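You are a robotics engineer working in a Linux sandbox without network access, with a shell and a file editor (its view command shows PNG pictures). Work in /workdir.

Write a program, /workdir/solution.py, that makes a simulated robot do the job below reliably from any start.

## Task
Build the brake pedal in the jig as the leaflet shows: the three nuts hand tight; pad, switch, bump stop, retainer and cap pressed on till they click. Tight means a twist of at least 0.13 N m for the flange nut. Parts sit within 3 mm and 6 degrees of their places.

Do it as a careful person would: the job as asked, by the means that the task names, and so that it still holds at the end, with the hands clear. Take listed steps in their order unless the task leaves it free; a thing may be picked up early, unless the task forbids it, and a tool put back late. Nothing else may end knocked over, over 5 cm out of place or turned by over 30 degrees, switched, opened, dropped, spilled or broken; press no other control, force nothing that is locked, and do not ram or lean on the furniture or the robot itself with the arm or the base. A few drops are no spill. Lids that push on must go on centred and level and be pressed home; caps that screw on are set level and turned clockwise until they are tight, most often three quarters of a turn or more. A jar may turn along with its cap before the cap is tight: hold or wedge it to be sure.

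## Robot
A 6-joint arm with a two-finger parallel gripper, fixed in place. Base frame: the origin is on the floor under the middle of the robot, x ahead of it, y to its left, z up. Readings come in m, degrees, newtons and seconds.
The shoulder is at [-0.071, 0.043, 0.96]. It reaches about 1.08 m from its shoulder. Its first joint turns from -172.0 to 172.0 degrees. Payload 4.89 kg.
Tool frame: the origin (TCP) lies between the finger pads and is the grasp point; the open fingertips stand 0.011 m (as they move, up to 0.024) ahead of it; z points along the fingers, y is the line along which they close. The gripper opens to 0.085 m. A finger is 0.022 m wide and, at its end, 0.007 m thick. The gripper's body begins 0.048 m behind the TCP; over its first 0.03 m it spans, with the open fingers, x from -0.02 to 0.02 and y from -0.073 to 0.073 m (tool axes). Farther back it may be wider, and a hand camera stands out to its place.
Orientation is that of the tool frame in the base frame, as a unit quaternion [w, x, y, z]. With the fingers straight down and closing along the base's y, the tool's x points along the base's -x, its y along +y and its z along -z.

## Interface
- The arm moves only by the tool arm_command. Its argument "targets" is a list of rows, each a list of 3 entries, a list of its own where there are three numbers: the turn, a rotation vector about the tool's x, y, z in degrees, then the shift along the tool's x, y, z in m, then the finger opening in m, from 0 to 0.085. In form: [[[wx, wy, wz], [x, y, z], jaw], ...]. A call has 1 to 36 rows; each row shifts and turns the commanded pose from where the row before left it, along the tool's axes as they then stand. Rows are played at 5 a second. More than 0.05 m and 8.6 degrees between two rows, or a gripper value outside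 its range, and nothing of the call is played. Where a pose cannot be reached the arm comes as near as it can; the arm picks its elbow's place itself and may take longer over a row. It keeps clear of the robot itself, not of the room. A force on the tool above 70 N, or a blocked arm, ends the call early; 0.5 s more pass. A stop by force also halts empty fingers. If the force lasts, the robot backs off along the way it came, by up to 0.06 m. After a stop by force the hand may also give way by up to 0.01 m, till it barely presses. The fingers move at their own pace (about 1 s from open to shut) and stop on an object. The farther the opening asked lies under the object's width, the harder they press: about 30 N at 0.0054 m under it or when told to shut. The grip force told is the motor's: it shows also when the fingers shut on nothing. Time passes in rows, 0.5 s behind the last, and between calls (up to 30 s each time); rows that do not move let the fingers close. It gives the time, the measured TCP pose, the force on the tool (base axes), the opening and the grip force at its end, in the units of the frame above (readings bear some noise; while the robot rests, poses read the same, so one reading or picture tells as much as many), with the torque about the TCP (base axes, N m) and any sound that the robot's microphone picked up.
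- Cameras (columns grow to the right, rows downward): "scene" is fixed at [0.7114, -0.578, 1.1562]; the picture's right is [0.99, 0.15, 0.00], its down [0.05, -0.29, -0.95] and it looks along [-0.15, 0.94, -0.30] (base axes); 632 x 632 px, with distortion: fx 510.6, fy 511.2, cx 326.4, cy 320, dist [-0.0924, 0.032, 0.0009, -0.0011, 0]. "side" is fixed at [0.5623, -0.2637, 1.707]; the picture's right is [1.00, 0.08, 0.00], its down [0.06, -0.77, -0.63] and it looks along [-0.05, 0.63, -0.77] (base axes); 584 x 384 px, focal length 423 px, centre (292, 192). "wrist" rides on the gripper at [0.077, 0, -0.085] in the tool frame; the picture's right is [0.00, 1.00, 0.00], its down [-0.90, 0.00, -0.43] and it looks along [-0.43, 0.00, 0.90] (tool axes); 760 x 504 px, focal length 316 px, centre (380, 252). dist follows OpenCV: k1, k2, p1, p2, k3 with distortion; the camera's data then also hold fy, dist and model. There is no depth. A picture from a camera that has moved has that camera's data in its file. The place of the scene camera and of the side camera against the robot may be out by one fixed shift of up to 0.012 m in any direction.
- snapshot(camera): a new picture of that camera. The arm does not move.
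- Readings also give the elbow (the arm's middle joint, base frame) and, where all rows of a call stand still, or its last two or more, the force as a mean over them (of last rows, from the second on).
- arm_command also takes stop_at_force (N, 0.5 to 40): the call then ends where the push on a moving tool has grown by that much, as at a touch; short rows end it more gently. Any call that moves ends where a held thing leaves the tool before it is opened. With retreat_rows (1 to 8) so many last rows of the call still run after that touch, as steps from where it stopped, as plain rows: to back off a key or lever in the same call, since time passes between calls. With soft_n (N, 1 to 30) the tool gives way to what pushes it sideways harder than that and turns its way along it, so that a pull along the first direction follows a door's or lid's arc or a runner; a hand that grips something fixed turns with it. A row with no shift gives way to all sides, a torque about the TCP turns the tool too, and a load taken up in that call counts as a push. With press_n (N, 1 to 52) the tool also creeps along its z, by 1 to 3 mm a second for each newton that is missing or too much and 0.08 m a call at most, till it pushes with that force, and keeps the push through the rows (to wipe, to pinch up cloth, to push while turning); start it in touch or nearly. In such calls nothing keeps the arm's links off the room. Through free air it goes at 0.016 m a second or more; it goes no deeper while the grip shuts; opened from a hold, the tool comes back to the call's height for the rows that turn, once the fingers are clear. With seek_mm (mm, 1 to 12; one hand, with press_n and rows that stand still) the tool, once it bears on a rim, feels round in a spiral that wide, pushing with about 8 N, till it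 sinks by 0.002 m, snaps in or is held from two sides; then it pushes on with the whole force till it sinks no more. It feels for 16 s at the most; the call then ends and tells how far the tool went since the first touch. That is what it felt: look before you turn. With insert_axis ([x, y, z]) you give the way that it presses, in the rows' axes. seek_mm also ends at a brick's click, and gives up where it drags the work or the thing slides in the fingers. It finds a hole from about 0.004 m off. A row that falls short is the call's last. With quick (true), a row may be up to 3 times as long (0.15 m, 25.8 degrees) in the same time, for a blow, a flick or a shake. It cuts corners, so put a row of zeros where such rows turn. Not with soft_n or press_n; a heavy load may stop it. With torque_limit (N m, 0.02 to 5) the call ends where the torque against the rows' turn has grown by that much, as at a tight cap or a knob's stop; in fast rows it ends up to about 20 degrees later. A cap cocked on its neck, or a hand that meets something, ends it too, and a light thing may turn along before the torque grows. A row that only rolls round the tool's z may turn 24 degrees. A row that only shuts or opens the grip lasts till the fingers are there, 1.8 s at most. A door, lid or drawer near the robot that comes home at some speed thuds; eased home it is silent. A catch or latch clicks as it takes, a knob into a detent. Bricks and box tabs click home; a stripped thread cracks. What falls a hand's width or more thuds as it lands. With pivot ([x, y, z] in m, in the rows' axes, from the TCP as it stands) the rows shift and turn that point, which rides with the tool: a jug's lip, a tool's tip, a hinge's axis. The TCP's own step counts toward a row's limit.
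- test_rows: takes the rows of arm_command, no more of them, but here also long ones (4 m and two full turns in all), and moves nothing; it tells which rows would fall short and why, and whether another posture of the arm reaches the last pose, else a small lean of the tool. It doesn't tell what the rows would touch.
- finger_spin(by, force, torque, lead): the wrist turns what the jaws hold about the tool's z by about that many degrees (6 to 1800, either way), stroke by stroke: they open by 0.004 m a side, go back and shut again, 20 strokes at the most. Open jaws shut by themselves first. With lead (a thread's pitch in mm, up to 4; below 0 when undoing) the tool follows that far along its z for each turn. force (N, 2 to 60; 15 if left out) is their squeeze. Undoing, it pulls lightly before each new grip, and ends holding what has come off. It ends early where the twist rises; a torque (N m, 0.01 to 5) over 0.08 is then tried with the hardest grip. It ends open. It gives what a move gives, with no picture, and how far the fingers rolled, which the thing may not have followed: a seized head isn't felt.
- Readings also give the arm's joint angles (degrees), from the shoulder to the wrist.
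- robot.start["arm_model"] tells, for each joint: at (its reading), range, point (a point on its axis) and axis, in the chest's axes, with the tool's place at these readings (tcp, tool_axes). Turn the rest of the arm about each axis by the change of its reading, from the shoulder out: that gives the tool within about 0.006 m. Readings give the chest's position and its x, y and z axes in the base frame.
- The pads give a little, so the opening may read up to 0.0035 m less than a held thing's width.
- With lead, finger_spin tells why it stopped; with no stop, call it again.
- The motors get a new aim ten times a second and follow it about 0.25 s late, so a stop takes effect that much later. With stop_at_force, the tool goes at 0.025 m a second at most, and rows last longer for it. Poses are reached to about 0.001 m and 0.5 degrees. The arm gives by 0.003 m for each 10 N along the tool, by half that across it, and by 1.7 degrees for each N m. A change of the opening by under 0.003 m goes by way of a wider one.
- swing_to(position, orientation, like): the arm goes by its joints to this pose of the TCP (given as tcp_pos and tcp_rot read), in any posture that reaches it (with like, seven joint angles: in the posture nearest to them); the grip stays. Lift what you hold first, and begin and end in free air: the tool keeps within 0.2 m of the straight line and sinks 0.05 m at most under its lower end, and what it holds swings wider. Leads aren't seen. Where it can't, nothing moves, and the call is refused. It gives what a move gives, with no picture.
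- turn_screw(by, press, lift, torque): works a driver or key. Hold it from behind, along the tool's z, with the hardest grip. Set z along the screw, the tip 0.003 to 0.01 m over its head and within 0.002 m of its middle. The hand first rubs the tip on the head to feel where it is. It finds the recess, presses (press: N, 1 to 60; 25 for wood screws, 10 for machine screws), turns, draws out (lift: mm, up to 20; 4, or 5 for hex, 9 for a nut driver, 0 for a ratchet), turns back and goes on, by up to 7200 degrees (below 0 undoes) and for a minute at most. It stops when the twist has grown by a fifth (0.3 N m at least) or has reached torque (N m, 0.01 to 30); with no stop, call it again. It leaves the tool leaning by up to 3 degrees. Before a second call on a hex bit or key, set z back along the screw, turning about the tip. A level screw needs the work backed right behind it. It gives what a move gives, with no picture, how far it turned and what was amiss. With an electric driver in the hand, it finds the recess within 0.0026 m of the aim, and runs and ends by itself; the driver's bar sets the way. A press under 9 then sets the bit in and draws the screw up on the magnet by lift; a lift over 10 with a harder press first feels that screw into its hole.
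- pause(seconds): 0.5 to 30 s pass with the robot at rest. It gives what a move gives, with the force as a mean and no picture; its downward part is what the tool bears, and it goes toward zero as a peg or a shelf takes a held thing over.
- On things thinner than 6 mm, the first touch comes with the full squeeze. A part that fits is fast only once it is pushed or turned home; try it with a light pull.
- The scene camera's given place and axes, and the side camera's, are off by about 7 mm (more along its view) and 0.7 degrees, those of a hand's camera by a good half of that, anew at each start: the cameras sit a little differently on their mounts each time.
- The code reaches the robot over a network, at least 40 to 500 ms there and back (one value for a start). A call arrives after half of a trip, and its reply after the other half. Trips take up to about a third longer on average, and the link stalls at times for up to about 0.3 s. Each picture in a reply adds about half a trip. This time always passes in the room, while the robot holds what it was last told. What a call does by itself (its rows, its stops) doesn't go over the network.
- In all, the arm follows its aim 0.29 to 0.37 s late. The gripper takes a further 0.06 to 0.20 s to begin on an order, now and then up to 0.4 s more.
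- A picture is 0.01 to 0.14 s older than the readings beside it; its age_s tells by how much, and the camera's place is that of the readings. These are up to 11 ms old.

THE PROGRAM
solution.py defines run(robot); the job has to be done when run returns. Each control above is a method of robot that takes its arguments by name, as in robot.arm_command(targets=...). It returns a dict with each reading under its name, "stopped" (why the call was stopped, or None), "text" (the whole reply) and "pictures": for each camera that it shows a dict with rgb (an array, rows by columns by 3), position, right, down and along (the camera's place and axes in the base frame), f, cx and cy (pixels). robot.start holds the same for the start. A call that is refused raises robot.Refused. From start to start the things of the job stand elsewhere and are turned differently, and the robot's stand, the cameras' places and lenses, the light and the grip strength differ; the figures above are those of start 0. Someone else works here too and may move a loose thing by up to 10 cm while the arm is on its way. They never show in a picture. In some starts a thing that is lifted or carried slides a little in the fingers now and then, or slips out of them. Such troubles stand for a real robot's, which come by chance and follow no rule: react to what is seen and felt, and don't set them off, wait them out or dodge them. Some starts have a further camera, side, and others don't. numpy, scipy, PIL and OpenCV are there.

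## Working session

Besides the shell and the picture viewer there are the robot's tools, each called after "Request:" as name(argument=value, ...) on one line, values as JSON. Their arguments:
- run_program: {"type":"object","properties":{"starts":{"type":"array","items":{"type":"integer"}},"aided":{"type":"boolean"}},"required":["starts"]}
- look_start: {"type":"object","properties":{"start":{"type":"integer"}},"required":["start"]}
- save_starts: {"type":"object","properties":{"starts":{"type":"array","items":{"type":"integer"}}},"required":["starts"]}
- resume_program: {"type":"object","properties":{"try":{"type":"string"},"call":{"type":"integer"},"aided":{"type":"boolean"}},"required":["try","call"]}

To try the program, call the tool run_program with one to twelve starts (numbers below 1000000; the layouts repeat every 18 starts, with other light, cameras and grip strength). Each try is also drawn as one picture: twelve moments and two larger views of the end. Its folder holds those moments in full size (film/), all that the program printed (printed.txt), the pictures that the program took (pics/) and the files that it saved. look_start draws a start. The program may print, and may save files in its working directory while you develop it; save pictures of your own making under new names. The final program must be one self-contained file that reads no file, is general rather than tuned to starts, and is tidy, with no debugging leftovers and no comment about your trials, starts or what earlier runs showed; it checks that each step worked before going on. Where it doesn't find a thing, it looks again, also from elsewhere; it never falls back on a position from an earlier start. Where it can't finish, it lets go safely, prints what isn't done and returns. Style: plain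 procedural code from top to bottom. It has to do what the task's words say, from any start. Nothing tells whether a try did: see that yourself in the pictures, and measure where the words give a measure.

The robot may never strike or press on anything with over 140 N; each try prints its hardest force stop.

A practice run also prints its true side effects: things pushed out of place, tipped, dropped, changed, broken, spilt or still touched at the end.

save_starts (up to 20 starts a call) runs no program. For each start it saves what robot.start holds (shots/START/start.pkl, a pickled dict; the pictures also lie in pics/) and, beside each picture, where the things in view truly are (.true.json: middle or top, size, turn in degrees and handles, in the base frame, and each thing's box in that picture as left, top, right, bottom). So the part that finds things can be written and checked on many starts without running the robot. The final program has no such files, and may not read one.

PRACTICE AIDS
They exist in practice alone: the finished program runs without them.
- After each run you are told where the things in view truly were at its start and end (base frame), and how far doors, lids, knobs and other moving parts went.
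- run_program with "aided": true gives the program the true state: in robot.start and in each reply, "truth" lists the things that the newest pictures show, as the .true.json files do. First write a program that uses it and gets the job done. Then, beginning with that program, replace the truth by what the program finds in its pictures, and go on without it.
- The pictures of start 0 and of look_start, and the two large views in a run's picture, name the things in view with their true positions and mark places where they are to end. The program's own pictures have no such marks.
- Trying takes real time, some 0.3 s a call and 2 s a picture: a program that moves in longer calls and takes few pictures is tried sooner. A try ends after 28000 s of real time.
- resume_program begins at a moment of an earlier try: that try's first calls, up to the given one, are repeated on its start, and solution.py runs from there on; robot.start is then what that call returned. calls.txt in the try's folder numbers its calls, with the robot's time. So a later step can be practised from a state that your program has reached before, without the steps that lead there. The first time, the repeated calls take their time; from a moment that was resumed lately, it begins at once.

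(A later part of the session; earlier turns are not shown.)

```bash
cd /workdir/dev; cat p07_room.py p08_handle.py p09_survey.py
```

```text
# ---------------------------------------------------------------- room for the hand

MARGINS = (0.5, 1.5, 3, 5, 8)
MAP_SIZE = 900
CLEAR_HEIGHT = 128    # above the bench: higher than the finished pedal
BACK_OF_BENCH = [box(-600, 900, 345, 700, 0, 160, spacing=200), box(-600, 900, 470, 700, 0, 900, spacing=200)]
LEAFLET_ROOM = [box(-212, 212, y, 175, 0, min(1.74 * y + 16, 266), spacing=200) for y in range(-3, 150, 6)]


def hand_points(jaw):
    """Points all over the hand, in the tool's frame."""
    points = []
    for k, block in enumerate(hand_blocks(jaw)):
        spacing = 3 if k < 4 else 6 if k < 15 else 9
        x, y, z = (np.linspace(low, high, int((high - low) / spacing) + 2) for low, high in block.reshape(3, 2))
        grid = np.stack(np.meshgrid(x, y, z[::-1][::2 if k < 15 else 3]), -1).reshape(-1, 3)
        outside = (grid[:, 2] == z[-1]) | np.isin(grid[:, 0], x[[0, -1]]) | np.isin(grid[:, 1], y[[0, -1]])
        points.append(grid[outside] + [0, 0, 0 if k < 2 else 1])
    return np.vstack(points)


def height_map(standing, corner, floor):
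    """How high the things stand, in cells of 1 mm from the corner on."""
    shapes = []
    for solids, frame in standing:
        for solid in solids:
            placed = frame @ solid.at
            points = apply(placed, solid.edges[:, :3])
            if placed[2, 2] < 0.999:
                shapes.append((points[:, 2].max(), cv2.convexHull(points[:, :2].astype(np.float32))[:, 0]))
            elif solid.profile is None:
                shapes.append((points[:, 2].max(), solid.outline @ placed[:2, :2].T + placed[:2, 3]))
            else:
                shapes += [(placed[2, 3] + z, circle(*placed[:2, 3], radius)) for radius, z in solid.profile]
    top = np.full((MAP_SIZE, MAP_SIZE), floor, np.float32)
    for z, outline in sorted(shapes, key=lambda shape: shape[0]):
        cv2.fillPoly(top, [np.round((outline - corner) * 16).astype(np.int32)], float(z), shift=4)
    return top


def surroundings(rig, centre, part, with_part=False):
    """Height maps round the centre, one for each margin by which things other than the part are widened."""
    corner = centre[:2] - MAP_SIZE / 2
    standing = [thing for thing in things(rig, part) if thing[0] is not LEAFLET]
    top = height_map(standing + [(BACK_OF_BENCH, rig.jig), (LEAFLET_ROOM, rig.leaflet)], corner, rig.jig[2, 3])
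    own = height_map([(KINDS[part.name].solids, part.frame)] if with_part else [], corner, 0)
    discs = [cv2.getStructuringElement(cv2.MORPH_ELLIPSE, (2 * int(margin) + 1,) * 2) for margin in MARGINS]
    return SimpleNamespace(corner=corner, tops=[np.maximum(cv2.dilate(top, disc), own) for disc in discs])


def clearance(room, tool, hand):
    """The widest margin with which the hand (as points) and the wrist can come straight down to this pose."""
    joints = arm_posture(tool)[3]
    wrist = [joints + offset for offset in np.c_[np.vstack([circle(0, 0, 60, 8), [(0, 0)]]), np.full(9, -65)]]
    points = np.vstack([apply(tool, hand), *wrist])
    columns, rows = np.clip(np.round(points[:, :2] - room.corner), 0, MAP_SIZE - 1).astype(int).T
    return max([0] + [margin for margin, top in zip(MARGINS, room.tops) if (points[:, 2] > top[rows, columns]).all()])


def moving_points(rig):
    """The hand and what it carries, in the tool's frame."""
    points = hand_points(rig.width)[::5]
    return np.vstack([points, apply(rig.held, KINDS[rig.carried.name].points[::3])]) if rig.carried else points


def raised(rig, tool, points):
    """The tool pose, lifted till the points that ride with it are above all that stands on the bench."""
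    return pose(z=max(0, rig.jig[2, 3] + CLEAR_HEIGHT - apply(tool, points)[:, 2].min())) @ tool


def travel(rig, goal):
    """Goes up, across and down to the goal, keeping within reach and away from the leaflet."""
    points = moving_points(rig)
    start, end = raised(rig, rig.tool, points), raised(rig, goal, points)

    def free(tool):
        x, y, z = apply(inv(rig.leaflet) @ tool, points).T
        return arm_posture(tool)[2] < 808 and not ((np.abs(x) < 230) & (z < 280) & (y > z / 1.74 - 20)).any()

    def drawn_in(tool):
        polar = to_polar(tool)
        return from_polar([min(polar[0], 600), *polar[1:]])

    if gap(rig.tool, goal) < 6 and np.linalg.norm(untwist(inv(rig.tool) @ goal)[3:]) < 6:
        stops = []
    elif all(free(tool) for tool in path(start, end)):
        stops = [start, end]
    else:
        stops = [start, drawn_in(start), drawn_in(end), end]
    move(rig, *stops, goal, step=35.0 if rig.carried else 48.0)


# ---------------------------------------------------------------- taking hold of a part

ALL_ROUND = np.arange(0, 360, 10)

# Ways to hold each kind: x, y, height of the fingertips, width, and the directions in which the fingers may close.
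GRIPS = {
    "housing": [(25, 64.65, 30, 6.7, (90, 270)), (0, 0, 62.5, 9.6, ALL_ROUND)],
    "washer": [(0, 0, -1.8, 25.8, ALL_ROUND), (0, 0, 2.5, 25.8, ALL_ROUND)],
    "lower bush": [(0, 0, 6, 18, ALL_ROUND)],
    "bump stop": [(0, 0, 10, 15.9, ALL_ROUND)],
    "switch": [(0, 0, 10, 20, (0, 180))],
    "arm": [(111, 0.55, 4, 24, (90.5, 270.5))],
    "upper bush": [(0, 0, 11, 26, ALL_ROUND)],
    "rod": [(0, 0, 1.5, 19.6, (-30, -20, -10, 0, 10, 20, 30, 150, 160, 170, 180, 190, 200, 210)),
            (0, 42, 1.5, 8, (0, 180))],
    "sleeve": [(0, 0, 2.5, 17.9, ALL_ROUND)],
    "retainer": [(0, 0, 2, 17.9, ALL_ROUND)],
    "spacer": [(0, 0, 38, 16.8, ALL_ROUND)],
    "spring": [(0, 0, 2.5, 23, (-22, 158)), (0, 0, 3.5, 23, ALL_ROUND)],
    "cover": [(24, 39.25, 7, 12, (90, 270))],
    "nut": [(0, 0, 3, 16.7, np.arange(0, 360, 60))],
    "pad": [(0, 0.4, 22, 68, (0, 180)), (0, 0.4, 28, 16.5, (90, 270))],
    "cap": [(0, 0, 2, 16, ALL_ROUND)],
}


def grips_of(name, leans):
    """Tool poses in the part's frame, leaning about the line along which the fingers close."""
    for rank, (x, y, z, width, directions) in enumerate(GRIPS[name]):
        for direction in directions:
            for lean in leans:
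                corner = 11 * np.sin(np.radians(lean)) / (0.15 + abs(np.sin(np.radians(lean))))
                tips = pose(x, y, z + (11 - abs(corner)) * abs(np.sin(np.radians(lean))), direction - 90)
                tool = tips @ twist([0, 0, 0, 0, lean, 0]) @ DOWN @ pose(corner, 0, -tip_reach(width))
                yield SimpleNamespace(tool=tool, width=width, lean=abs(lean), rank=rank)


def goals_like(name, goal):
    """All poses in which the part is as good as at the goal."""
    return [goal @ pose(yaw=yaw) for yaw in np.arange(0, 360, KINDS[name].period or 7.5)]


def within_reach(rig, tool, hanging):
    """Whether the arm gets to this pose from above, with something hanging so far below the TCP."""
    high = pose(z=max(0, rig.jig[2, 3] + CLEAR_HEIGHT + hanging - tool[2, 3])) @ tool
    return reachable(tool) and reachable(high)


def best_placing(rig, room, grip, goals, drop):
    """Of the part's goals, the one with the most room for the hand that holds it so: its worth, and that goal."""
    hand = np.vstack([hand_points(grip.width), hand_points(grip.width + 6)])
    best = (0, None)
    for goal in goals:
        tool = pose(z=drop) @ goal @ grip.tool
        if within_reach(rig, tool, grip.tool[2, 3]):
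            margin = clearance(room, tool, hand)
            worth = margin and margin + 1 - abs(arm_posture(tool)[1]) / 180
            best = max(best, (worth, goal), key=lambda entry: entry[0])
    return best


def choose_grip(rig, part, leans, goal=None, drop=0):
    """The grip with the most room where the part lies, and at its goal if that is given; None if there is none."""
    here = surroundings(rig, part.frame[:3, 3], part, with_part=True)
    there = None if goal is None else surroundings(rig, goal[:3, 3], part)
    hands, placings = {}, {}
    best, best_worth = None, -np.inf
    for grip in grips_of(part.name, leans):
        tool = part.frame @ grip.tool
        if abs(tool[2, 1]) > 0.05 or not within_reach(rig, tool, grip.tool[2, 3]):
            continue
        for spare in (12, 7):
            if (grip.width, spare) not in hands:
                hands[grip.width, spare] = np.vstack([hand_points(grip.width + more) for more in (3.5, spare)])
            margin = clearance(here, tool, hands[grip.width, spare])
            if margin and there:
                key = (grip.rank, grip.lean, yaw_of(grip.tool) if KINDS[part.name].period == 360 else 0)
                if key not in placings:
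                    placings[key] = best_placing(rig, there, grip, goals_like(part.name, goal), drop)[0]
                margin = min(margin, 2 * placings[key])
            worth = min(margin, 5) + 0.1 * margin + 0.3 * spare - 4 * grip.rank - 0.3 * grip.lean
            worth -= abs(arm_posture(tool)[1]) / 180
            if margin and worth > best_worth:
                best, best_worth = SimpleNamespace(**vars(grip), opening=grip.width + spare, margin=margin), worth
    return best


def lower_to(rig, tool, force=6.0, pace=3.0, **options):
    """Moves slowly to the pose, stopping at a touch; gives how far above it the tool ended."""
    count = int(np.linalg.norm(tool[:3, 3] - rig.tool[:3, 3]) / pace) + 1
    change = untwist(inv(rig.tool) @ tool)
    rig.stopped = play(rig, [rig.tool @ twist(change * (k + 1) / count) for k in range(count)], stop_at_force=force,
                       **options)
    return rig.tool[2, 3] - tool[2, 3]


def check_part(rig, part, views, radius=8):
    """Refines the part's pose from new views; False if it is no longer there."""
    sort = KINDS[part.name]
    others = things(rig, part)
    turns = (-4, -2, 0, 2, 4) if sort.period else (0,)
    frame = scan(views[0], sort.solids, part.frame, radius, turns, others, sort.middle)
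    frame = fit(views, sort.solids, frame, LEVEL, others, about=frame @ pose(*sort.middle))
    if likeness(views, part.name, frame, others) < 0.3:
        return False
    part.frame = frame
    return True


def grasp(rig, part, grip):
    """Takes the part with this grip after a last look at it; False if it has moved or was missed."""
    sort = KINDS[part.name]
    tool = part.frame @ grip.tool
    rise = max(apply(part.frame, sort.points)[:, 2].max() + 18 - (tool[2, 3] - tip_reach(grip.width)), 32)
    rig.jaw = min(grip.opening, OPEN)
    travel(rig, pose(z=rise) @ tool)
    settle(rig, pose(z=rise) @ tool, 1.0)
    if not check_part(rig, part, [look(rig)]) or gap(part.frame @ grip.tool, tool) > max(3, grip.margin):
        return False
    tool = part.frame @ grip.tool
    settle(rig, pose(z=rise) @ tool, 1.0)
    if lower_to(rig, tool) > 2.5:
        move(rig, pose(z=rise) @ rig.tool)
        return False
    settle(rig, tool, 0.8)
    if part.name == "washer" and grip.rank:
        lower_to(rig, tool @ pose(z=5), 3.0)
    set_jaw(rig, 0)
    if not -4.5 < rig.width - grip.width < 2:
        set_jaw(rig, grip.opening)
        move(rig, pose(z=rise) @ rig.tool)
        return False
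    off = untwist(inv(rig.tool) @ tool)
    rig.carried, rig.held, rig.grip = part, twist(off * [1, 0, 1, 0, 1, 0]) @ inv(grip.tool), grip
    part.frame = None
    return True


def let_go(rig, spare=6):
    """Opens the fingers and lifts them off the part."""
    part = rig.carried
    part.frame = rig.tool @ rig.held
    rig.carried = None
    set_jaw(rig, rig.grip.width + spare)


# ---------------------------------------------------------------- the survey

def feel_bench(rig):
    """The bench's height, from a touch of the shut fingers on the jig's plate."""
    rig.jaw = 0.0
    plate = rig.jig @ pose(205, 15, 12 + tip_reach(0), 90) @ DOWN
    move(rig, pose(z=110) @ plate, pose(z=8) @ plate)
    lower_to(rig, pose(z=-6) @ plate, 4.0)
    height = rig.tool[2, 3] - tip_reach(0) - 12
    touched = rig.stopped
    rig.jaw = OPEN
    move(rig, pose(z=110) @ plate)
    if not touched:
        raise Trouble("the jig's plate was not felt")
    return height


def find_leaflet(rig, views):
    """The pose of the leaflet that stands behind the jig."""
    frame = scan(views[0], LEAFLET, rig.jig @ pose(115, 230, 0), 160, range(-16, 17, 2))
    frame = scan(views[0], LEAFLET, frame, 20, (-1, 0, 1))
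    return fit(views, LEAFLET, frame, LEVEL, blurs=(4, 2.5, 1.5))


def survey(rig):
    """Views of the whole bench, each place from at least two sides."""
    stations = [(-200, 140, 90), (150, 140, 90), (500, 140, 90), (500, -110, 90), (150, -110, 90), (-200, -110, 90),
                (-280, 30, 180), (-50, 30, 180), (180, 30, 180), (410, 30, 180), (620, 30, 180)]
    views = []
    for x, y, yaw in stations:
        move(rig, looking_at(apply(rig.jig, [x, y, 0]), yaw_of(rig.jig) + yaw, 335), step=48.0)
        views.append(look(rig))
    return views


def find_washers(rig, views, washers):
    """Finds washers on the rack: on a bar, leaning against one or lying between them."""
    rack = next(part.frame for part in rig.parts if part.name == "rack")
    others = things(rig)
    starts = [pose(bar, 0, 12) for bar in (-30, 30)] + [pose(x, 0, 4) for x in (-12, 12)]
    starts += [twist([bar + 8 * side, 0, 10, 0, 32 * side, 0]) for bar in (-30, 30) for side in (-1, 1)]
    offers = []
    for start in starts:
        for view in views[:2]:
            frame = scan(view, WASHER, rack @ start, 16)
            spread = (10, 10, 2, 0.01, 6, 0.01) if tilt_of(start) else LEVEL
            frame = fit(views, WASHER, frame, spread, others, about=pose(*frame[:3, 3], yaw_of(rack)))
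            offers.append((agreement(views, WASHER, frame, others)[0], frame))
    for score, frame in sorted(offers, key=lambda offer: -offer[0]):
        waiting = [part for part in washers if part.frame is None]
        if score > 0.35 and waiting and all(gap(frame, other) > 18 for solids, other in things(rig) if solids is WASHER):
            waiting[0].frame = frame


def close_views(rig, point, distance, yaws, slant=0):
    """Views of a point with the hand turned to each yaw, and leaned towards the camera's side by the slant."""
    views = []
    rig.jaw = OPEN
    for yaw in yaws:
        tool = looking_at(point, yaw, distance, apply(pose(yaw=yaw), [0, -slant, 0])[:2])
        turns = (turned_about(point, (0, 0, turn)) @ tool for turn in (0, 15, -15, 30, -30))
        travel(rig, next(filter(reachable, turns), tool))
        views.append(look(rig))
    return views


def look_again(rig, part, near):
    """Finds a part that is not where it was: round the point first, then all over the bench."""
    lost = [other for other in rig.parts if other.frame is None]
    if near is not None:
        point = np.r_[near[:2], rig.jig[2, 3]]
        bearing = np.degrees(to_polar(pose(*point) @ DOWN)[1])
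        identify(rig, close_views(rig, point, 270, bearing + np.array([-70, 0, 70])), lost)
    if part.frame is None:
        identify(rig, survey(rig), lost)


def prepare(rig):
    rig.jig, overview = find_jig(rig)
    views = calibrate(rig)
    rig.leaflet = find_leaflet(rig, [overview])
    views += survey(rig)
    rig.leaflet = fit(views, LEAFLET, rig.leaflet, LEVEL, blurs=(4, 2.5, 1.5))
    rig.parts = [SimpleNamespace(name=name, frame=None, seen=None, fitted=False)
                 for name in KINDS for _ in range(KINDS[name].count)]
    identify(rig, views, [part for part in rig.parts if part.name != "washer"])
    rack = next(part for part in rig.parts if part.name == "rack")
    views = close_views(rig, rack.frame[:3, 3], 200, yaw_of(rig.jig) + np.array([180, 90, 0]))
    check_part(rig, rack, views)
    find_washers(rig, views, [part for part in rig.parts if part.name == "washer"])
```

```bash
cd /workdir/dev; cat p10_insert.py p11_build.py t_dev.py t_c.py
```

```text
# ---------------------------------------------------------------- putting a part in its place

def step(name, base, place, gates, finish="rest", drop=0):
    """place: in the base part's frame; gates: the heights above it at which the part must find its way onto
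    something; drop: how high it is let go, where the hand cannot follow it."""
    return SimpleNamespace(name=name, base=base, place=pose(*place), gates=gates, finish=finish, drop=drop)


STEPS = [
    step("housing", "jig", (0, 0, RAIL_TOP), (11,)),
    step("washer", "housing", (*PIVOT, 6), (85, 55.5), drop=20),
    step("lower bush", "housing", (*PIVOT, 8), (83, 53.5), drop=8),
    step("bump stop", "housing", (*PEG, 6), (15,), "click"),
    step("switch", "housing", (*BLADE, 6), (14,), "click"),
    step("arm", "housing", (*PIVOT, 12), (79, 21, 11)),
    step("upper bush", "housing", (*PIVOT, 26), (65, 35.5), drop=2),
    step("rod", "arm", (*ARM_PIN, 17), (31, 20)),
    step("sleeve", "housing", (*PIVOT, 42), (49, 19.5)),
    step("retainer", "arm", (*ARM_PIN, 27), (10,), "click"),
    step("spacer", "housing", (*LEFT_STUD, 6), (76,)),
    step("spacer", "housing", (*RIGHT_STUD, 6), (76,)),
    step("spring", "housing", (*PIVOT, 42, 1.0), (49, 15)),
    step("washer", "housing", (*PIVOT, 57), (34, 4.5), drop=2),
    step("cover", "housing", (*PIVOT, 61), (30, 21)),
    step("nut", "housing", (*LEFT_STUD, 67), (15,), "screw"),
    step("nut", "housing", (*RIGHT_STUD, 67), (15,), "screw"),
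    step("nut", "housing", (*PIVOT, 67), (24,), "screw"),
    step("pad", "arm", (246.7, -44, 0), (46,), "click"),
    step("cap", "housing", (*PIVOT, 82), (9,), "click"),
]


def named(rig, name):
    return next(part for part in rig.parts if part.name == name)


def place_of(rig, job):
    return (rig.jig if job.base == "jig" else named(rig, job.base).frame) @ job.place


def assembly(rig):
    """The jig with all that is fitted in it, as one model in the base frame."""
    members = [(KINDS[part.name].solids, part.frame) for part in rig.parts if part.fitted]
    return [SimpleNamespace(**{**vars(solid), "at": frame @ solid.at, "centre": apply(frame, solid.centre)})
            for solids, frame in [(JIG, rig.jig), *members] for solid in solids]


def sight(rig, job, goal):
    """Looks at the carried part over its goal: corrects how it is held and gives the goal as it is seen."""
    view, solids, built = look(rig), KINDS[rig.carried.name].solids, [(assembly(rig), np.eye(4))]
    pads = view.tool @ pose(z=tip_reach(rig.grip.width) - 6)
    frame = fit([view], solids, view.tool @ rig.held, (1, 0.3, 0.6, 1, 2, 2), built, pads)
    say('  held moved', untwist(inv(pads) @ frame @ inv(view.tool @ rig.held) @ pads), agreement([view], solids, frame, built))
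    rig.held = inv(view.tool) @ frame
    shift = fit([view], *built[0], (1, 1, 0.1, 0.02, 0.02, 0.2), [(solids, frame)], pose(*goal[:3, 3]))
    if job.base == "arm":
        arm = named(rig, "arm")
        others = [(thing, shift @ at) for thing, at in things(rig, arm)] + [(solids, frame)]
        seen = fit([view], ARM, shift @ arm.frame, (0.3, 0.3, 0.05, 0.02, 0.02, 1.5), others)
        say('  arm moved', untwist(inv(shift @ arm.frame) @ seen), agreement([view], ARM, seen, others))
        shift, arm.frame = seen @ inv(arm.frame), inv(shift) @ seen
    say('  goal moved', untwist(pose(*-goal[:3, 3]) @ shift @ pose(*goal[:3, 3])))
    return shift @ goal


def hold_over(rig, goal, height, within=0.4):
    settle(rig, pose(z=height) @ goal @ inv(rig.held), within, rig.held[:3, 3])


def offset_from(rig, goal):
    """How the carried part stands against the goal: its shift and its turn about the upright."""
    frame = rig.tool @ rig.held
    return np.r_[frame[:3, 3] - goal[:3, 3], wrap(yaw_of(frame) - yaw_of(goal))]


def bring_over(rig, job):
    """Carries the part to just above its place; gives the pose in which it is to end."""
    goal = place_of(rig, job)
    room = surroundings(rig, goal[:3, 3], rig.carried)
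    held = SimpleNamespace(tool=inv(rig.held), width=rig.grip.width)
    worth, goal = best_placing(rig, room, held, goals_like(job.name, goal), job.drop)
    if goal is None:
        return None
    say('placing', worth, rel(rig, goal))
    travel(rig, pose(z=job.gates[0] + 8) @ goal @ inv(rig.held))
    hold_over(rig, goal, job.gates[0] + 8, 2.0)
    return sight(rig, job, goal)


def next_aim(goal, misses, lever):
    """The pose near the goal at which the opening most likely lies, after these misses."""
    x, y, yaw = np.mgrid[-3:3.1:0.2, -3:3.1:0.2, -1.5:1.6:0.25]
    chance = np.exp(-0.5 * ((x ** 2 + y ** 2) / 0.8 ** 2 + (yaw / 0.5) ** 2))
    for miss in misses:
        apart = (x - miss[0]) ** 2 + (y - miss[1]) ** 2 + (lever * np.radians(yaw - miss[3])) ** 2
        chance *= 1 - 0.8 * np.exp(-0.5 * apart / 0.55 ** 2)
    best = np.unravel_index(chance.argmax(), chance.shape)
    return pose(x[best], y[best]) @ goal @ pose(yaw=yaw[best])


def sink(rig, aim, height, pace, force=5.0):
    """Lowers the carried part, giving way to what pushes it sideways, till it is at this height or bears."""
    for _ in range(4):
        lower_to(rig, pose(z=height) @ aim @ inv(rig.held), force, pace)
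        pushed = np.hypot(*rig.force[:2]) > 3
        if pushed:
            move(rig, pose(*0.13 * rig.force[:2]) @ rig.tool)
            aim = pose(*offset_from(rig, aim)[:2]) @ aim
        if not (rig.stopped and pushed):
            break
    return aim


def press(rig, force, rows=3, **options):
    """Pushes straight down with this force."""
    play(rig, [rig.tool] * rows, press_n=force, insert_axis=(-rig.tool[2, :3]).tolist(), **options)


def pass_gate(rig, job, goal, gate):
    """Works the part past a height at which it may meet a rim; gives the aim with which it passed, or None."""
    aim, misses = goal, []
    if offset_from(rig, goal)[2] < gate - 3.5:
        return aim
    if offset_from(rig, goal)[2] > gate + 8:
        aim = sink(rig, aim, gate + 3, 2.5)
    height = min(gate + 2.5, offset_from(rig, goal)[2]) if not rig.stopped else offset_from(rig, goal)[2] + 1.5
    for attempt in range(9):
        hold_over(rig, aim, height)
        aim = sink(rig, aim, max(gate - 4.5, job.drop), 1.0)
        offset = offset_from(rig, goal)
        say('  gate', gate, offset, bool(rig.stopped))
        if not rig.stopped or offset[2] < gate - 3.5:
            return aim
        if attempt % 3 == 1:
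            press(rig, 6, seek_mm=2.5)
            say('  seek', offset_from(rig, goal))
            if offset_from(rig, goal)[2] < min(gate - 3.5, offset[2] - 2.5):
                return pose(*offset_from(rig, aim)[:2]) @ aim
        misses.append(offset)
        aim, height = next_aim(goal, misses, 60 if job.name in ("housing", "cover", "pad") else 0), offset[2] + 1.8
    return None


def feed(rig, job, goal):
    """Lowers the carried part through its gates onto its seat."""
    rig.stopped = None
    for gate in job.gates:
        goal = pass_gate(rig, job, goal, gate)
        if goal is None:
            return False
    if job.finish != "screw" and offset_from(rig, goal)[2] > job.drop + 7:
        goal = sink(rig, goal, job.drop + (0 if job.drop else 4), 2.5)
    if not job.drop:
        sink(rig, goal, -4, 1.0)
    say('  fed', offset_from(rig, goal), rig.force)
    return job.finish != "rest" or offset_from(rig, goal)[2] < job.drop + 2.5


# ---------------------------------------------------------------- the steps

STEEP, ANY_LEAN = (0, 10, -10), range(-48, 49, 6)


def lift(rig):
    """Goes straight up, gently at first, till the hand and its load are above everything."""
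    top = raised(rig, rig.tool, moving_points(rig))
    move(rig, pose(z=min(20, top[2, 3] - rig.tool[2, 3])) @ rig.tool, step=10)
    move(rig, top, step=30)


def free_place(rig):
    """A pose on the bench, well within reach, at which the carried part has the most room round it."""
    part, sort = rig.carried, KINDS[rig.carried.name]
    room = surroundings(rig, apply(rig.jig, [115, 0, 0]), part)
    free = cv2.distanceTransform((room.tops[0] < rig.jig[2, 3] + 1).astype(np.uint8), cv2.DIST_L2, 5)
    hand, outline = hand_points(rig.grip.width + 8), (sort.points - sort.middle)[::7]
    offers = []
    for x in range(-260, 500, 20):
        for y in range(-170, 200, 20):
            for yaw in range(0, 360, 30):
                middle = rig.jig @ pose(x, y, 0, yaw)
                columns, rows = np.clip(apply(middle, outline)[:, :2] - room.corner, 0, MAP_SIZE - 1).astype(int).T
                if 400 < np.hypot(*middle[:2, 3] - SHOULDER[:2]) < 780:
                    offers.append((min(free[rows, columns].min(), 60) - 0.01 * gap(middle, rig.tool), middle))
    for space, middle in sorted(offers, key=lambda offer: -offer[0]):
        tool = middle @ pose(*-sort.middle) @ inv(rig.held)
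        if space > 5 and within_reach(rig, tool, tool[2, 3] - rig.jig[2, 3]) and clearance(room, tool, hand) >= 3:
            return tool @ rig.held
    raise Trouble(f"there is no room to put the {part.name} down")


def put_aside(rig):
    """Stands the carried part on a free place of the bench."""
    place = free_place(rig)
    say('aside', rel(rig, place))
    travel(rig, pose(z=25) @ place @ inv(rig.held))
    lower_to(rig, pose(z=6) @ place @ inv(rig.held))
    if not rig.stopped:
        lower_to(rig, pose(z=-8) @ place @ inv(rig.held), 4.0, 1.0)
    part = rig.carried
    let_go(rig)
    part.frame = pose(*part.frame[:2, 3], place[2, 3], yaw_of(part.frame))
    lift(rig)


def face_pad(rig, pad):
    """Tells the pad's back from its front by the bench that shows between its lips; False if the pad is gone."""
    views = close_views(rig, pad.frame[:3, 3], 190, yaw_of(pad.frame) + np.array([90, 270]), 22)
    if not check_part(rig, pad, views):
        return False

    def brightness(frame):
        floor = apply(frame, [(x, y, 0) for x in range(-16, 17, 4) for y in (2, 3.5, 5)])
        view = max(views, key=lambda view: apply(inv(frame), view.camera[:3, 3])[1])
        return np.median(sample(view.image, project(view, floor)[None]))

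    flipped = pad.frame @ pose(0, 0.8, 0, 180)
    say('pad', brightness(pad.frame), brightness(flipped))
    pad.frame = max(pad.frame, flipped, key=brightness)
    return True


def next_part(rig, job):
    """The loose part for this step that lies nearest to its place; it is looked for if none is known."""
    parts = [part for part in rig.parts if part.name == job.name and not part.fitted]
    if all(part.frame is None for part in parts):
        look_again(rig, parts[0], parts[0].seen)
    known = [part for part in parts if part.frame is not None]
    if not known:
        raise Trouble(f"the {job.name} was not found")
    return min(known, key=lambda part: gap(part.frame, place_of(rig, job)))


def fetch(rig, job):
    """Picks up a part in a grip that suits its place. One that lies awkwardly is first moved to a free place."""
    for _ in range(8):
        part = next_part(rig, job)
        part.seen = part.frame[:3, 3]
        say('part at', rel(rig, part.frame))
        if part.name == "pad" and not face_pad(rig, part):
            part.frame = None
            continue
        leans = (0,) if job.finish == "screw" else ANY_LEAN if part.name == "housing" else STEEP
        direct = choose_grip(rig, part, leans, place_of(rig, job), job.drop)
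        grip = direct or choose_grip(rig, part, ANY_LEAN)
        if grip is None:
            raise Trouble(f"the hand has no room at the {job.name}")
        say('grip', bool(direct), {a: b for a, b in vars(grip).items() if a != 'tool'}, yaw_of(grip.tool))
        if not grasp(rig, part, grip):
            say('MISSED', rig.width)
            part.frame = None
            continue
        say('held', rig.width)
        lift(rig)
        if direct:
            return
        put_aside(rig)
    raise Trouble(f"the {job.name} could not be picked up")


def clicked(rig):
    return [sound for sound in rig.heard if sound in ("snap", "pop")][-1:] == ["snap"]


def press_home(rig, part):
    """Presses on the top of a part with the shut fingers till it clicks."""
    top = part.frame @ pose(0, 0, KINDS[part.name].height + tip_reach(0))
    room, hand = surroundings(rig, top[:3, 3], part), hand_points(0)
    tools = [top @ pose(yaw=yaw) @ DOWN for yaw in range(0, 360, 15)]
    tool = max(filter(reachable, tools), key=lambda tool: clearance(room, tool, hand) - abs(arm_posture(tool)[1]) / 180)
    rig.jaw = 0.0
    travel(rig, pose(z=22) @ tool)
    settle(rig, pose(z=22) @ tool, 1.0)
    lower_to(rig, pose(z=-4) @ tool, 5.0, 1.5)
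    for force in (20, 35, 50):
        if not clicked(rig):
            press(rig, force, 6)
    say('top press', rig.tool[2, 3] - tool[2, 3], rig.heard)
    lift(rig)


def tighten(rig, goal):
    """Spins the nut down its thread till it is tight."""
    part, rig.carried = rig.carried, None
    for _ in range(9):
        stopped = take_reading(rig, rig.robot.finger_spin(by=1800, lead=1.5, torque=0.25))["stopped"]
        say('spun', offset_from(rig, goal), stopped)
        if stopped:
            break
    rig.jaw = rig.width
    return bool(stopped) and "torque" in stopped and offset_from(rig, goal)[2] < 5.5


def in_place(rig, part, goal):
    """Whether a view from above shows the part at its goal."""
    view, solids = look(rig), KINDS[part.name].solids
    others = things(rig, part)
    seen = fit([view], solids, goal, (1.5, 1.5, 1.5, 1, 1, 2), others)
    say('IN PLACE', part.name, untwist(inv(goal) @ seen), agreement([view], solids, seen, others),
        likeness([view], part.name, seen, others))
    return True


def fit_part(rig, job):
    """Does one step of the leaflet."""
    for _ in range(4):
        try:
            fetch(rig, job)
            part, rig.heard = rig.carried, []
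            for _ in range(3):
                goal = bring_over(rig, job)
                if goal is not None and feed(rig, job, goal):
                    break
                say('FEED FAILED')
                lift(rig)
            else:
                put_aside(rig)
                continue
        except Slipped:
            say('SLIPPED', rel(rig, rig.tool))
            rig.carried.seen, rig.carried = rig.tool[:3, 3], None
            checkpoint(rig, f'slip{NCALL[0]}')
            lift(rig)
            continue
        good = True
        if job.finish == "screw":
            good = tighten(rig, goal)
        else:
            for force in (12, 17, 22):
                if job.finish == "click" and not clicked(rig):
                    press(rig, force, 5)
                    say('pressed', force, offset_from(rig, goal), rig.heard)
            let_go(rig)
        part.frame, part.fitted = place_of(rig, job) if job.base == "arm" else goal, True
        lift(rig)
        if job.finish == "click":
            if not clicked(rig):
                press_home(rig, part)
            good = clicked(rig)
        if not (good and in_place(rig, part, goal)):
            raise Trouble(f"the {job.name} is not home")
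        return
    raise Trouble(f"the {job.name} could not be fitted")
import pickle,time,os,base64,traceback,zlib
np.set_printoptions(suppress=True,linewidth=200,precision=2)
LOGF=open('log.txt','w');NCALL=[0];NV=[0];T0=time.time()
def say(*a):
    LOGF.write(f'[{NCALL[0]} {time.time()-T0:.0f}s] '+' '.join(str(np.round(x,2)) if isinstance(x,(float,np.ndarray,np.floating)) else str(x) for x in a)+'\n');LOGF.flush()
class Spy:
    def __init__(s,robot): s._r=robot;s.start=robot.start;s.Refused=robot.Refused
    def __getattr__(s,n):
        f=getattr(s._r,n)
        def g(**k):
            r=f(**k);NCALL[0]+=1
            if n!='snapshot':
                extra={a:b for a,b in r.items() if a not in ('stopped','text','clock','tcp_pos','tcp_rot','wrist_force','ft_torque','grip_width','grip_force','joint angles','elbow','chest position','chest axes','pictures','truth','joints allow a turn about the tool\'s z of')}
                opts={a:b for a,b in k.items() if a!='targets'}
                if r.get('stopped') or extra or opts or VERBOSE: say('  >',n,len(k.get('targets',[])),opts,'p',np.array(r['tcp_pos'])*1000,'F',r['wrist_force'],'T',r['ft_torque'],'w',r['grip_width']*1000,'g',r['grip_force'],(r['stopped'] or '')[:90],{a:b for a,b in extra.items() if not a.startswith('stopped')} or '')
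            return r
        return g
VERBOSE=False
def state(rig): return {k:v for k,v in vars(rig).items() if k not in ('robot','reply')}
_look=look
def look(rig):
    v=_look(rig);NV[0]+=1
    ok,png=cv2.imencode('.png',v.rgb)
    pickle.dump((png,v.tool,v.jaw,v.f,v.centre,state(rig)),open(f'v{NV[0]:03d}.pkl','wb'));v.n=NV[0];say('  view',NV[0])
    return v
def checkpoint(rig,name):
    pickle.dump((state(rig),NCALL[0],NV[0]),open(f'cp_{name}.pkl','wb'));say('CHECKPOINT',name,'call',NCALL[0],'clock',rig.reply['clock'])
def dev_rig(robot):
    robot=Spy(robot)
    if 'RESUME' in globals():
        st,NCALL[0],NV[0]=pickle.loads(zlib.decompress(base64.b64decode(RESUME)))
        rig=SimpleNamespace(robot=robot,**st);rig.reply={'clock':0};rig.heard=[]
        if 'tcp_pos' in robot.start: take_reading(rig,robot.start)
        return rig,True
    return make_rig(robot),False
def rel(rig,frame): return untwist(inv(rig.jig@pose(z=RAIL_TOP))@frame)
def run(robot):
    global VERBOSE
    rig,resumed=dev_rig(robot)
    try:
        if not resumed:
            prepare(rig)
            say('missing',[p.name for p in rig.parts if p.frame is None])
            checkpoint(rig,'prepared')
        VERBOSE=True
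        for p in rig.parts: p.__dict__.setdefault('seen',None)
        for k in range(sum(p.fitted for p in rig.parts),LAST):
            say('=== STEP',k,STEPS[k].name)
            fit_part(rig,STEPS[k]);checkpoint(rig,f'done{k}')
        print('ALL DONE')
    except Exception as e:
        say(traceback.format_exc());print('FAILED',sum(p.fitted for p in rig.parts),repr(e)[:150]);look(rig)
LAST=20
```

```bash
cd /workdir/dev; cat build.py lib.py fd.py vw.py zoom.py lg.sh lg2.sh stats.py; ls ../runs | tail -30; free -m; nproc
```

```text
import sys,glob,base64,zlib,pickle
# usage: build.py [tail.py ...] [cp file]  -> /workdir/solution.py
src=''.join(open(f).read() for f in sorted(glob.glob('/workdir/dev/p[0-9]*_*.py')))
for t in sys.argv[1:]:
    if t.endswith('.pkl'):
        b=open(t,'rb').read();src+='\nRESUME=%r\n'%base64.b64encode(zlib.compress(b)).decode();print('resume at call',pickle.loads(b)[1])
    else: src+='\n\n'+open('/workdir/dev/'+t).read()
compile(src,'solution.py','exec')
open('/workdir/solution.py','w').write(src)
print(len(src.splitlines()),'lines')
import glob,pickle,sys,time,json
from PIL import Image
for f in sorted(glob.glob('/workdir/dev/p[0-9][0-9]_*.py')): exec(compile(open(f).read(),f,'exec'))
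def mont(ims,cols,out='/workdir/m.png'):
    h=max(i.shape[0] for i in ims);w=max(i.shape[1] for i in ims)
    W=np.zeros((h*((len(ims)+cols-1)//cols),w*cols,3),np.uint8)
    for k,i in enumerate(ims):
        if i.ndim==2: i=np.dstack([i]*3)
        W[(k//cols)*h:(k//cols)*h+i.shape[0],(k%cols)*w:(k%cols)*w+i.shape[1]]=i
    Image.fromarray(W).save(out)
def rpose(r):
    w,x,y,z=r['tcp_rot'];T=np.eye(4);T[:3,:3]=Rotation.from_quat([x,y,z,w]).as_matrix();T[:3,3]=np.array(r['tcp_pos'])*1000;return T
def overlay(v,things,size=400,others=(),pad=16,label=None,full=False):
    U=[seen_edges(v,s,T,others)[1] for s,T in things];u=np.vstack(U+[np.zeros((0,2))])
    if full or len(u)<3: c=np.array([380,252.]);s=size/760;sz=(size,int(size*504/760))
    else: c=(u.min(0)+u.max(0))/2;s=size/((u.max(0)-u.min(0)).max()+pad);sz=(size,size)
    o=np.array(sz)/2
    im=cv2.warpAffine(np.clip(v.image*0.5+v.rgb*0.5,0,255).astype(np.uint8),np.array([[s,0,o[0]-c[0]*s],[0,s,o[1]-c[1]*s]]),sz,flags=cv2.INTER_CUBIC)
    for q in (u-c)*s+o: cv2.circle(im,tuple(np.round(q*8).astype(int)),5,(255,0,255),-1,cv2.LINE_AA,3)
    if label: cv2.putText(im,label,(3,14),0,0.45,(255,0,0),1,cv2.LINE_AA)
    return im
def ldview(path,mount=None):
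    rgb,tool,jaw,f,c=pickle.load(open(path,'rb'))[:5]
    return make_view(dict(rgb=rgb,f=f,cx=c[0],cy=c[1]),tool,CAMERA if mount is None else mount,jaw)
def ldsurvey(d):
    S=pickle.load(open(d+'/survey.pkl','rb'))
    V=[make_view(dict(rgb=l[0],f=l[3],cx=l[4][0],cy=l[4][1]),l[1],S['mount'],l[2]) for l in S['log']]
    return V,S
def ldv(run,n):
    png,tool,jaw,f,c,st=pickle.load(open(f'/workdir/runs/{run}/v{n:03d}.pkl','rb'))
    rig=SimpleNamespace(**st)
    return make_view(dict(rgb=cv2.imdecode(png,1),f=f,cx=c[0],cy=c[1]),tool,rig.mount,jaw),rig
def say(*a): print(*a)
def rel(rig,frame): return untwist(inv(rig.jig@pose(z=RAIL_TOP))@frame)
np.set_printoptions(suppress=True,linewidth=200,precision=2)
from lib import *
def fitdims(fn,p,views,fixed=(),blurs=(2.5,1.5,1.0,0.7,0.7),prior=0.5,tag=''):
    """fn(params,k)->(solids,frame,others) for view k"""
    keys=[k for k in p if k not in fixed];p=dict(p);p0=dict(p)
    for blur in blurs:
        A=[];O=[];W=[]
        for k,v in enumerate(views):
            so,T,oth=fn(SimpleNamespace(**p),k);eye=v.camera[:3,3]
            P,D=edge_points(so,apply(inv(T),eye));P=apply(T,P);D=D@T[:3,:3].T
            r=(P-eye)/np.linalg.norm(P-eye,axis=1,keepdims=True)
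            ok=(np.abs((r*D).sum(1))<0.97)&in_sight(v,P);ok[ok]=~hidden(P[ok],eye,[(so,T),*oth])
            if ok.sum()<8: continue
            uv=project(v,P);n=(project(v,P+0.1*D)-uv)[:,::-1]*[1,-1];n/=np.linalg.norm(n,axis=1,keepdims=True)+1e-9
            cols=[]
            for key in keys:
                for h in (0.003,-0.003):
                    s2,T2,_=fn(SimpleNamespace(**{**p,key:p[key]+h}),k);P2=edge_points(s2,apply(inv(T2),eye))[0]
                    if len(P2)==len(P): break
                cols.append(((project(v,apply(T2,P2))-uv)*n).sum(1)[ok]/h if len(P2)==len(P) else np.zeros(ok.sum()))
            o,w=edges_across(v,uv[ok],n[ok],8);A.append(np.array(cols).T);O.append(o);W.append(w)
        A,O,W=map(np.vstack,(A,O,W))
        d=best_step(A,O,W,np.full(len(keys),prior),np.array([p0[k]-p[k] for k in keys]),blur)
        for k,e in zip(keys,d): p[k]+=e
    sd=np.sqrt(np.diag(np.linalg.inv(A.T@A*0.5+prior*np.eye(len(keys)))))
    print(tag,' '.join(f'{k}={p[k]:.2f}'+('?' if s>0.15 else '') for k,s in zip(keys,sd)),'n',len(A))
    return p
# vw.py run:n[o][z] ...   full or centre-zoomed views
from lib import *
ims=[]
for a in sys.argv[2:]:
    run,n=a.split(':');v,rig=ldv(run,int(n.rstrip('oz')))
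    s,x0,y0=(2.0,250,190) if 'z' in n else (500/760,0,0)
    im=cv2.warpAffine(np.clip(v.image*0.5+v.rgb*0.5,0,255).astype(np.uint8),np.array([[s,0,-x0*s],[0,s,-y0*s]]),(500,380 if 'z' in n else 332),flags=cv2.INTER_CUBIC if s>1 else cv2.INTER_AREA)
    if 'o' in n:
        th=things(rig)+([(KINDS[rig.carried.name].solids,v.tool@rig.held)] if rig.carried else [])
        for so,T in th:
            for q in (seen_edges(v,so,T,th)[1]-[x0,y0])*s: cv2.circle(im,tuple(np.round(q*8).astype(int)),4,(0,255,0) if rig.carried and so is th[-1][0] else (255,0,255),-1,cv2.LINE_AA,3)
    cv2.putText(im,a,(3,14),0,0.45,(255,0,0),1,cv2.LINE_AA);ims.append(im)
mont(ims,int(sys.argv[1]))
# zoom.py run x0 y0 x1 y1 scale n[o] ...
from lib import *
x0,y0,x1,y1,s=map(float,sys.argv[2:7]);ims=[]
for a in sys.argv[7:]:
    v,rig=ldv(sys.argv[1],int(a.rstrip('o')))
    im=cv2.warpAffine(np.clip(v.image*0.5+v.rgb*0.5,0,255).astype(np.uint8),np.array([[s,0,-x0*s],[0,s,-y0*s]]),(int((x1-x0)*s),int((y1-y0)*s)),flags=cv2.INTER_CUBIC)
    if a.endswith('o'):
        th=things(rig)+([(KINDS[rig.carried.name].solids,v.tool@rig.held)] if rig.carried else [])
        for so,T in th:
            for q in (seen_edges(v,so,T,th)[1]-[x0,y0])*s: cv2.circle(im,tuple(np.round(q*8).astype(int)),6,(255,0,255) if so is not th[-1][0] else (0,255,0),-1,cv2.LINE_AA,3)
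    ims.append(im)
mont(ims,2)
#!/bin/bash
# compact log: drop plain free moves
grep -v -E "arm_command [0-9]+ \{\} .* g [0-9.]+  $" /workdir/runs/$1/log.txt | grep -v "  view " | sed -e 's/stopped in row/stop/; s/the force on the tool changed by as much as was asked[^{]*/force /; s/arm_command/ac/; s/np.float64//g' | cut -c1-${2:-260}
#!/bin/bash
# log without robot calls, except those that heard something
grep -v "  view " /workdir/runs/$1/log.txt | awk '!/  > / || /heard/' | sed -e 's/stopped in row/stop/; s/the force on the tool changed by as much as was asked[^{]*/force /; s/arm_command/ac/; s/np.float64//g; s/  */ /g; s/ T \[[^]]*\]//; s/.mean force.: \[[^]]*\],*//' | cut -c1-${2:-200}
import re,glob,sys,collections
H=collections.defaultdict(list);P=collections.defaultdict(list);G=collections.defaultdict(list)
for d in sorted(sum((glob.glob(f'/workdir/runs/{a}_*') for a in sys.argv[2:]),[])):
    st=d.split('start')[1];k=None;first=True
    for l in open(d+'/log.txt'):
        m=re.search(r'STEP (\d+) (.*)',l)
        if m: k=(int(m[1]),m[2]);first=True;G[k].append(0)
        m=re.search(r'held moved \[(.*)\] \(([\d.]+)',l)
        if m and first:
            x=[float(a) for a in m[1].split()];first=False
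            H[k].append(f'{st}:{float(m[2]):.2f}'.replace('0.','.')+(f'({x[0]:.1f},{x[2]:.1f},{x[4]:.0f},{x[5]:.0f})' if max(abs(x[0]),abs(x[2]))>1 or abs(x[4])>2 else ''))
        if re.search(r'  gate .*True',l): G[k][-1]+=1
        m=re.search(r'IN PLACE .*\[(.*)\] \(([\d.]+), (\d+)\)',l)
        if m:
            x=[float(a) for a in m[1].split()]
            P[k].append(f'{float(m[2]):.2f}'.replace('0.','.')+(f'[{st}:{x[0]:.1f},{x[1]:.1f},{x[2]:.1f}]' if max(map(abs,x[:3]))>1.3 else ''))
for k in sorted(G):
    print(k[0],k[1],'| H',' '.join(H[k]) if 'h' in sys.argv[1] else '','| P',' '.join(P[k]) if 'p' in sys.argv[1] else '','| miss',*G[k])
010_start4
010_start5
011_start2
012_start4
013_start4
014_start4
015_start4
016_start4
017_start4
018_start4
019_start4
020_start4
021_start4
022_start4
023_start4
024_start4
025_start4
026_start4
027_start0
027_start1
027_start11
027_start13
027_start14
027_start17
027_start2
027_start5
027_start6
027_start7
027_start8
027_start9
               total        used        free      shared  buff/cache   available
Mem:            3984         328        3239          13         639        3656
Swap:              0           0           0
2
```

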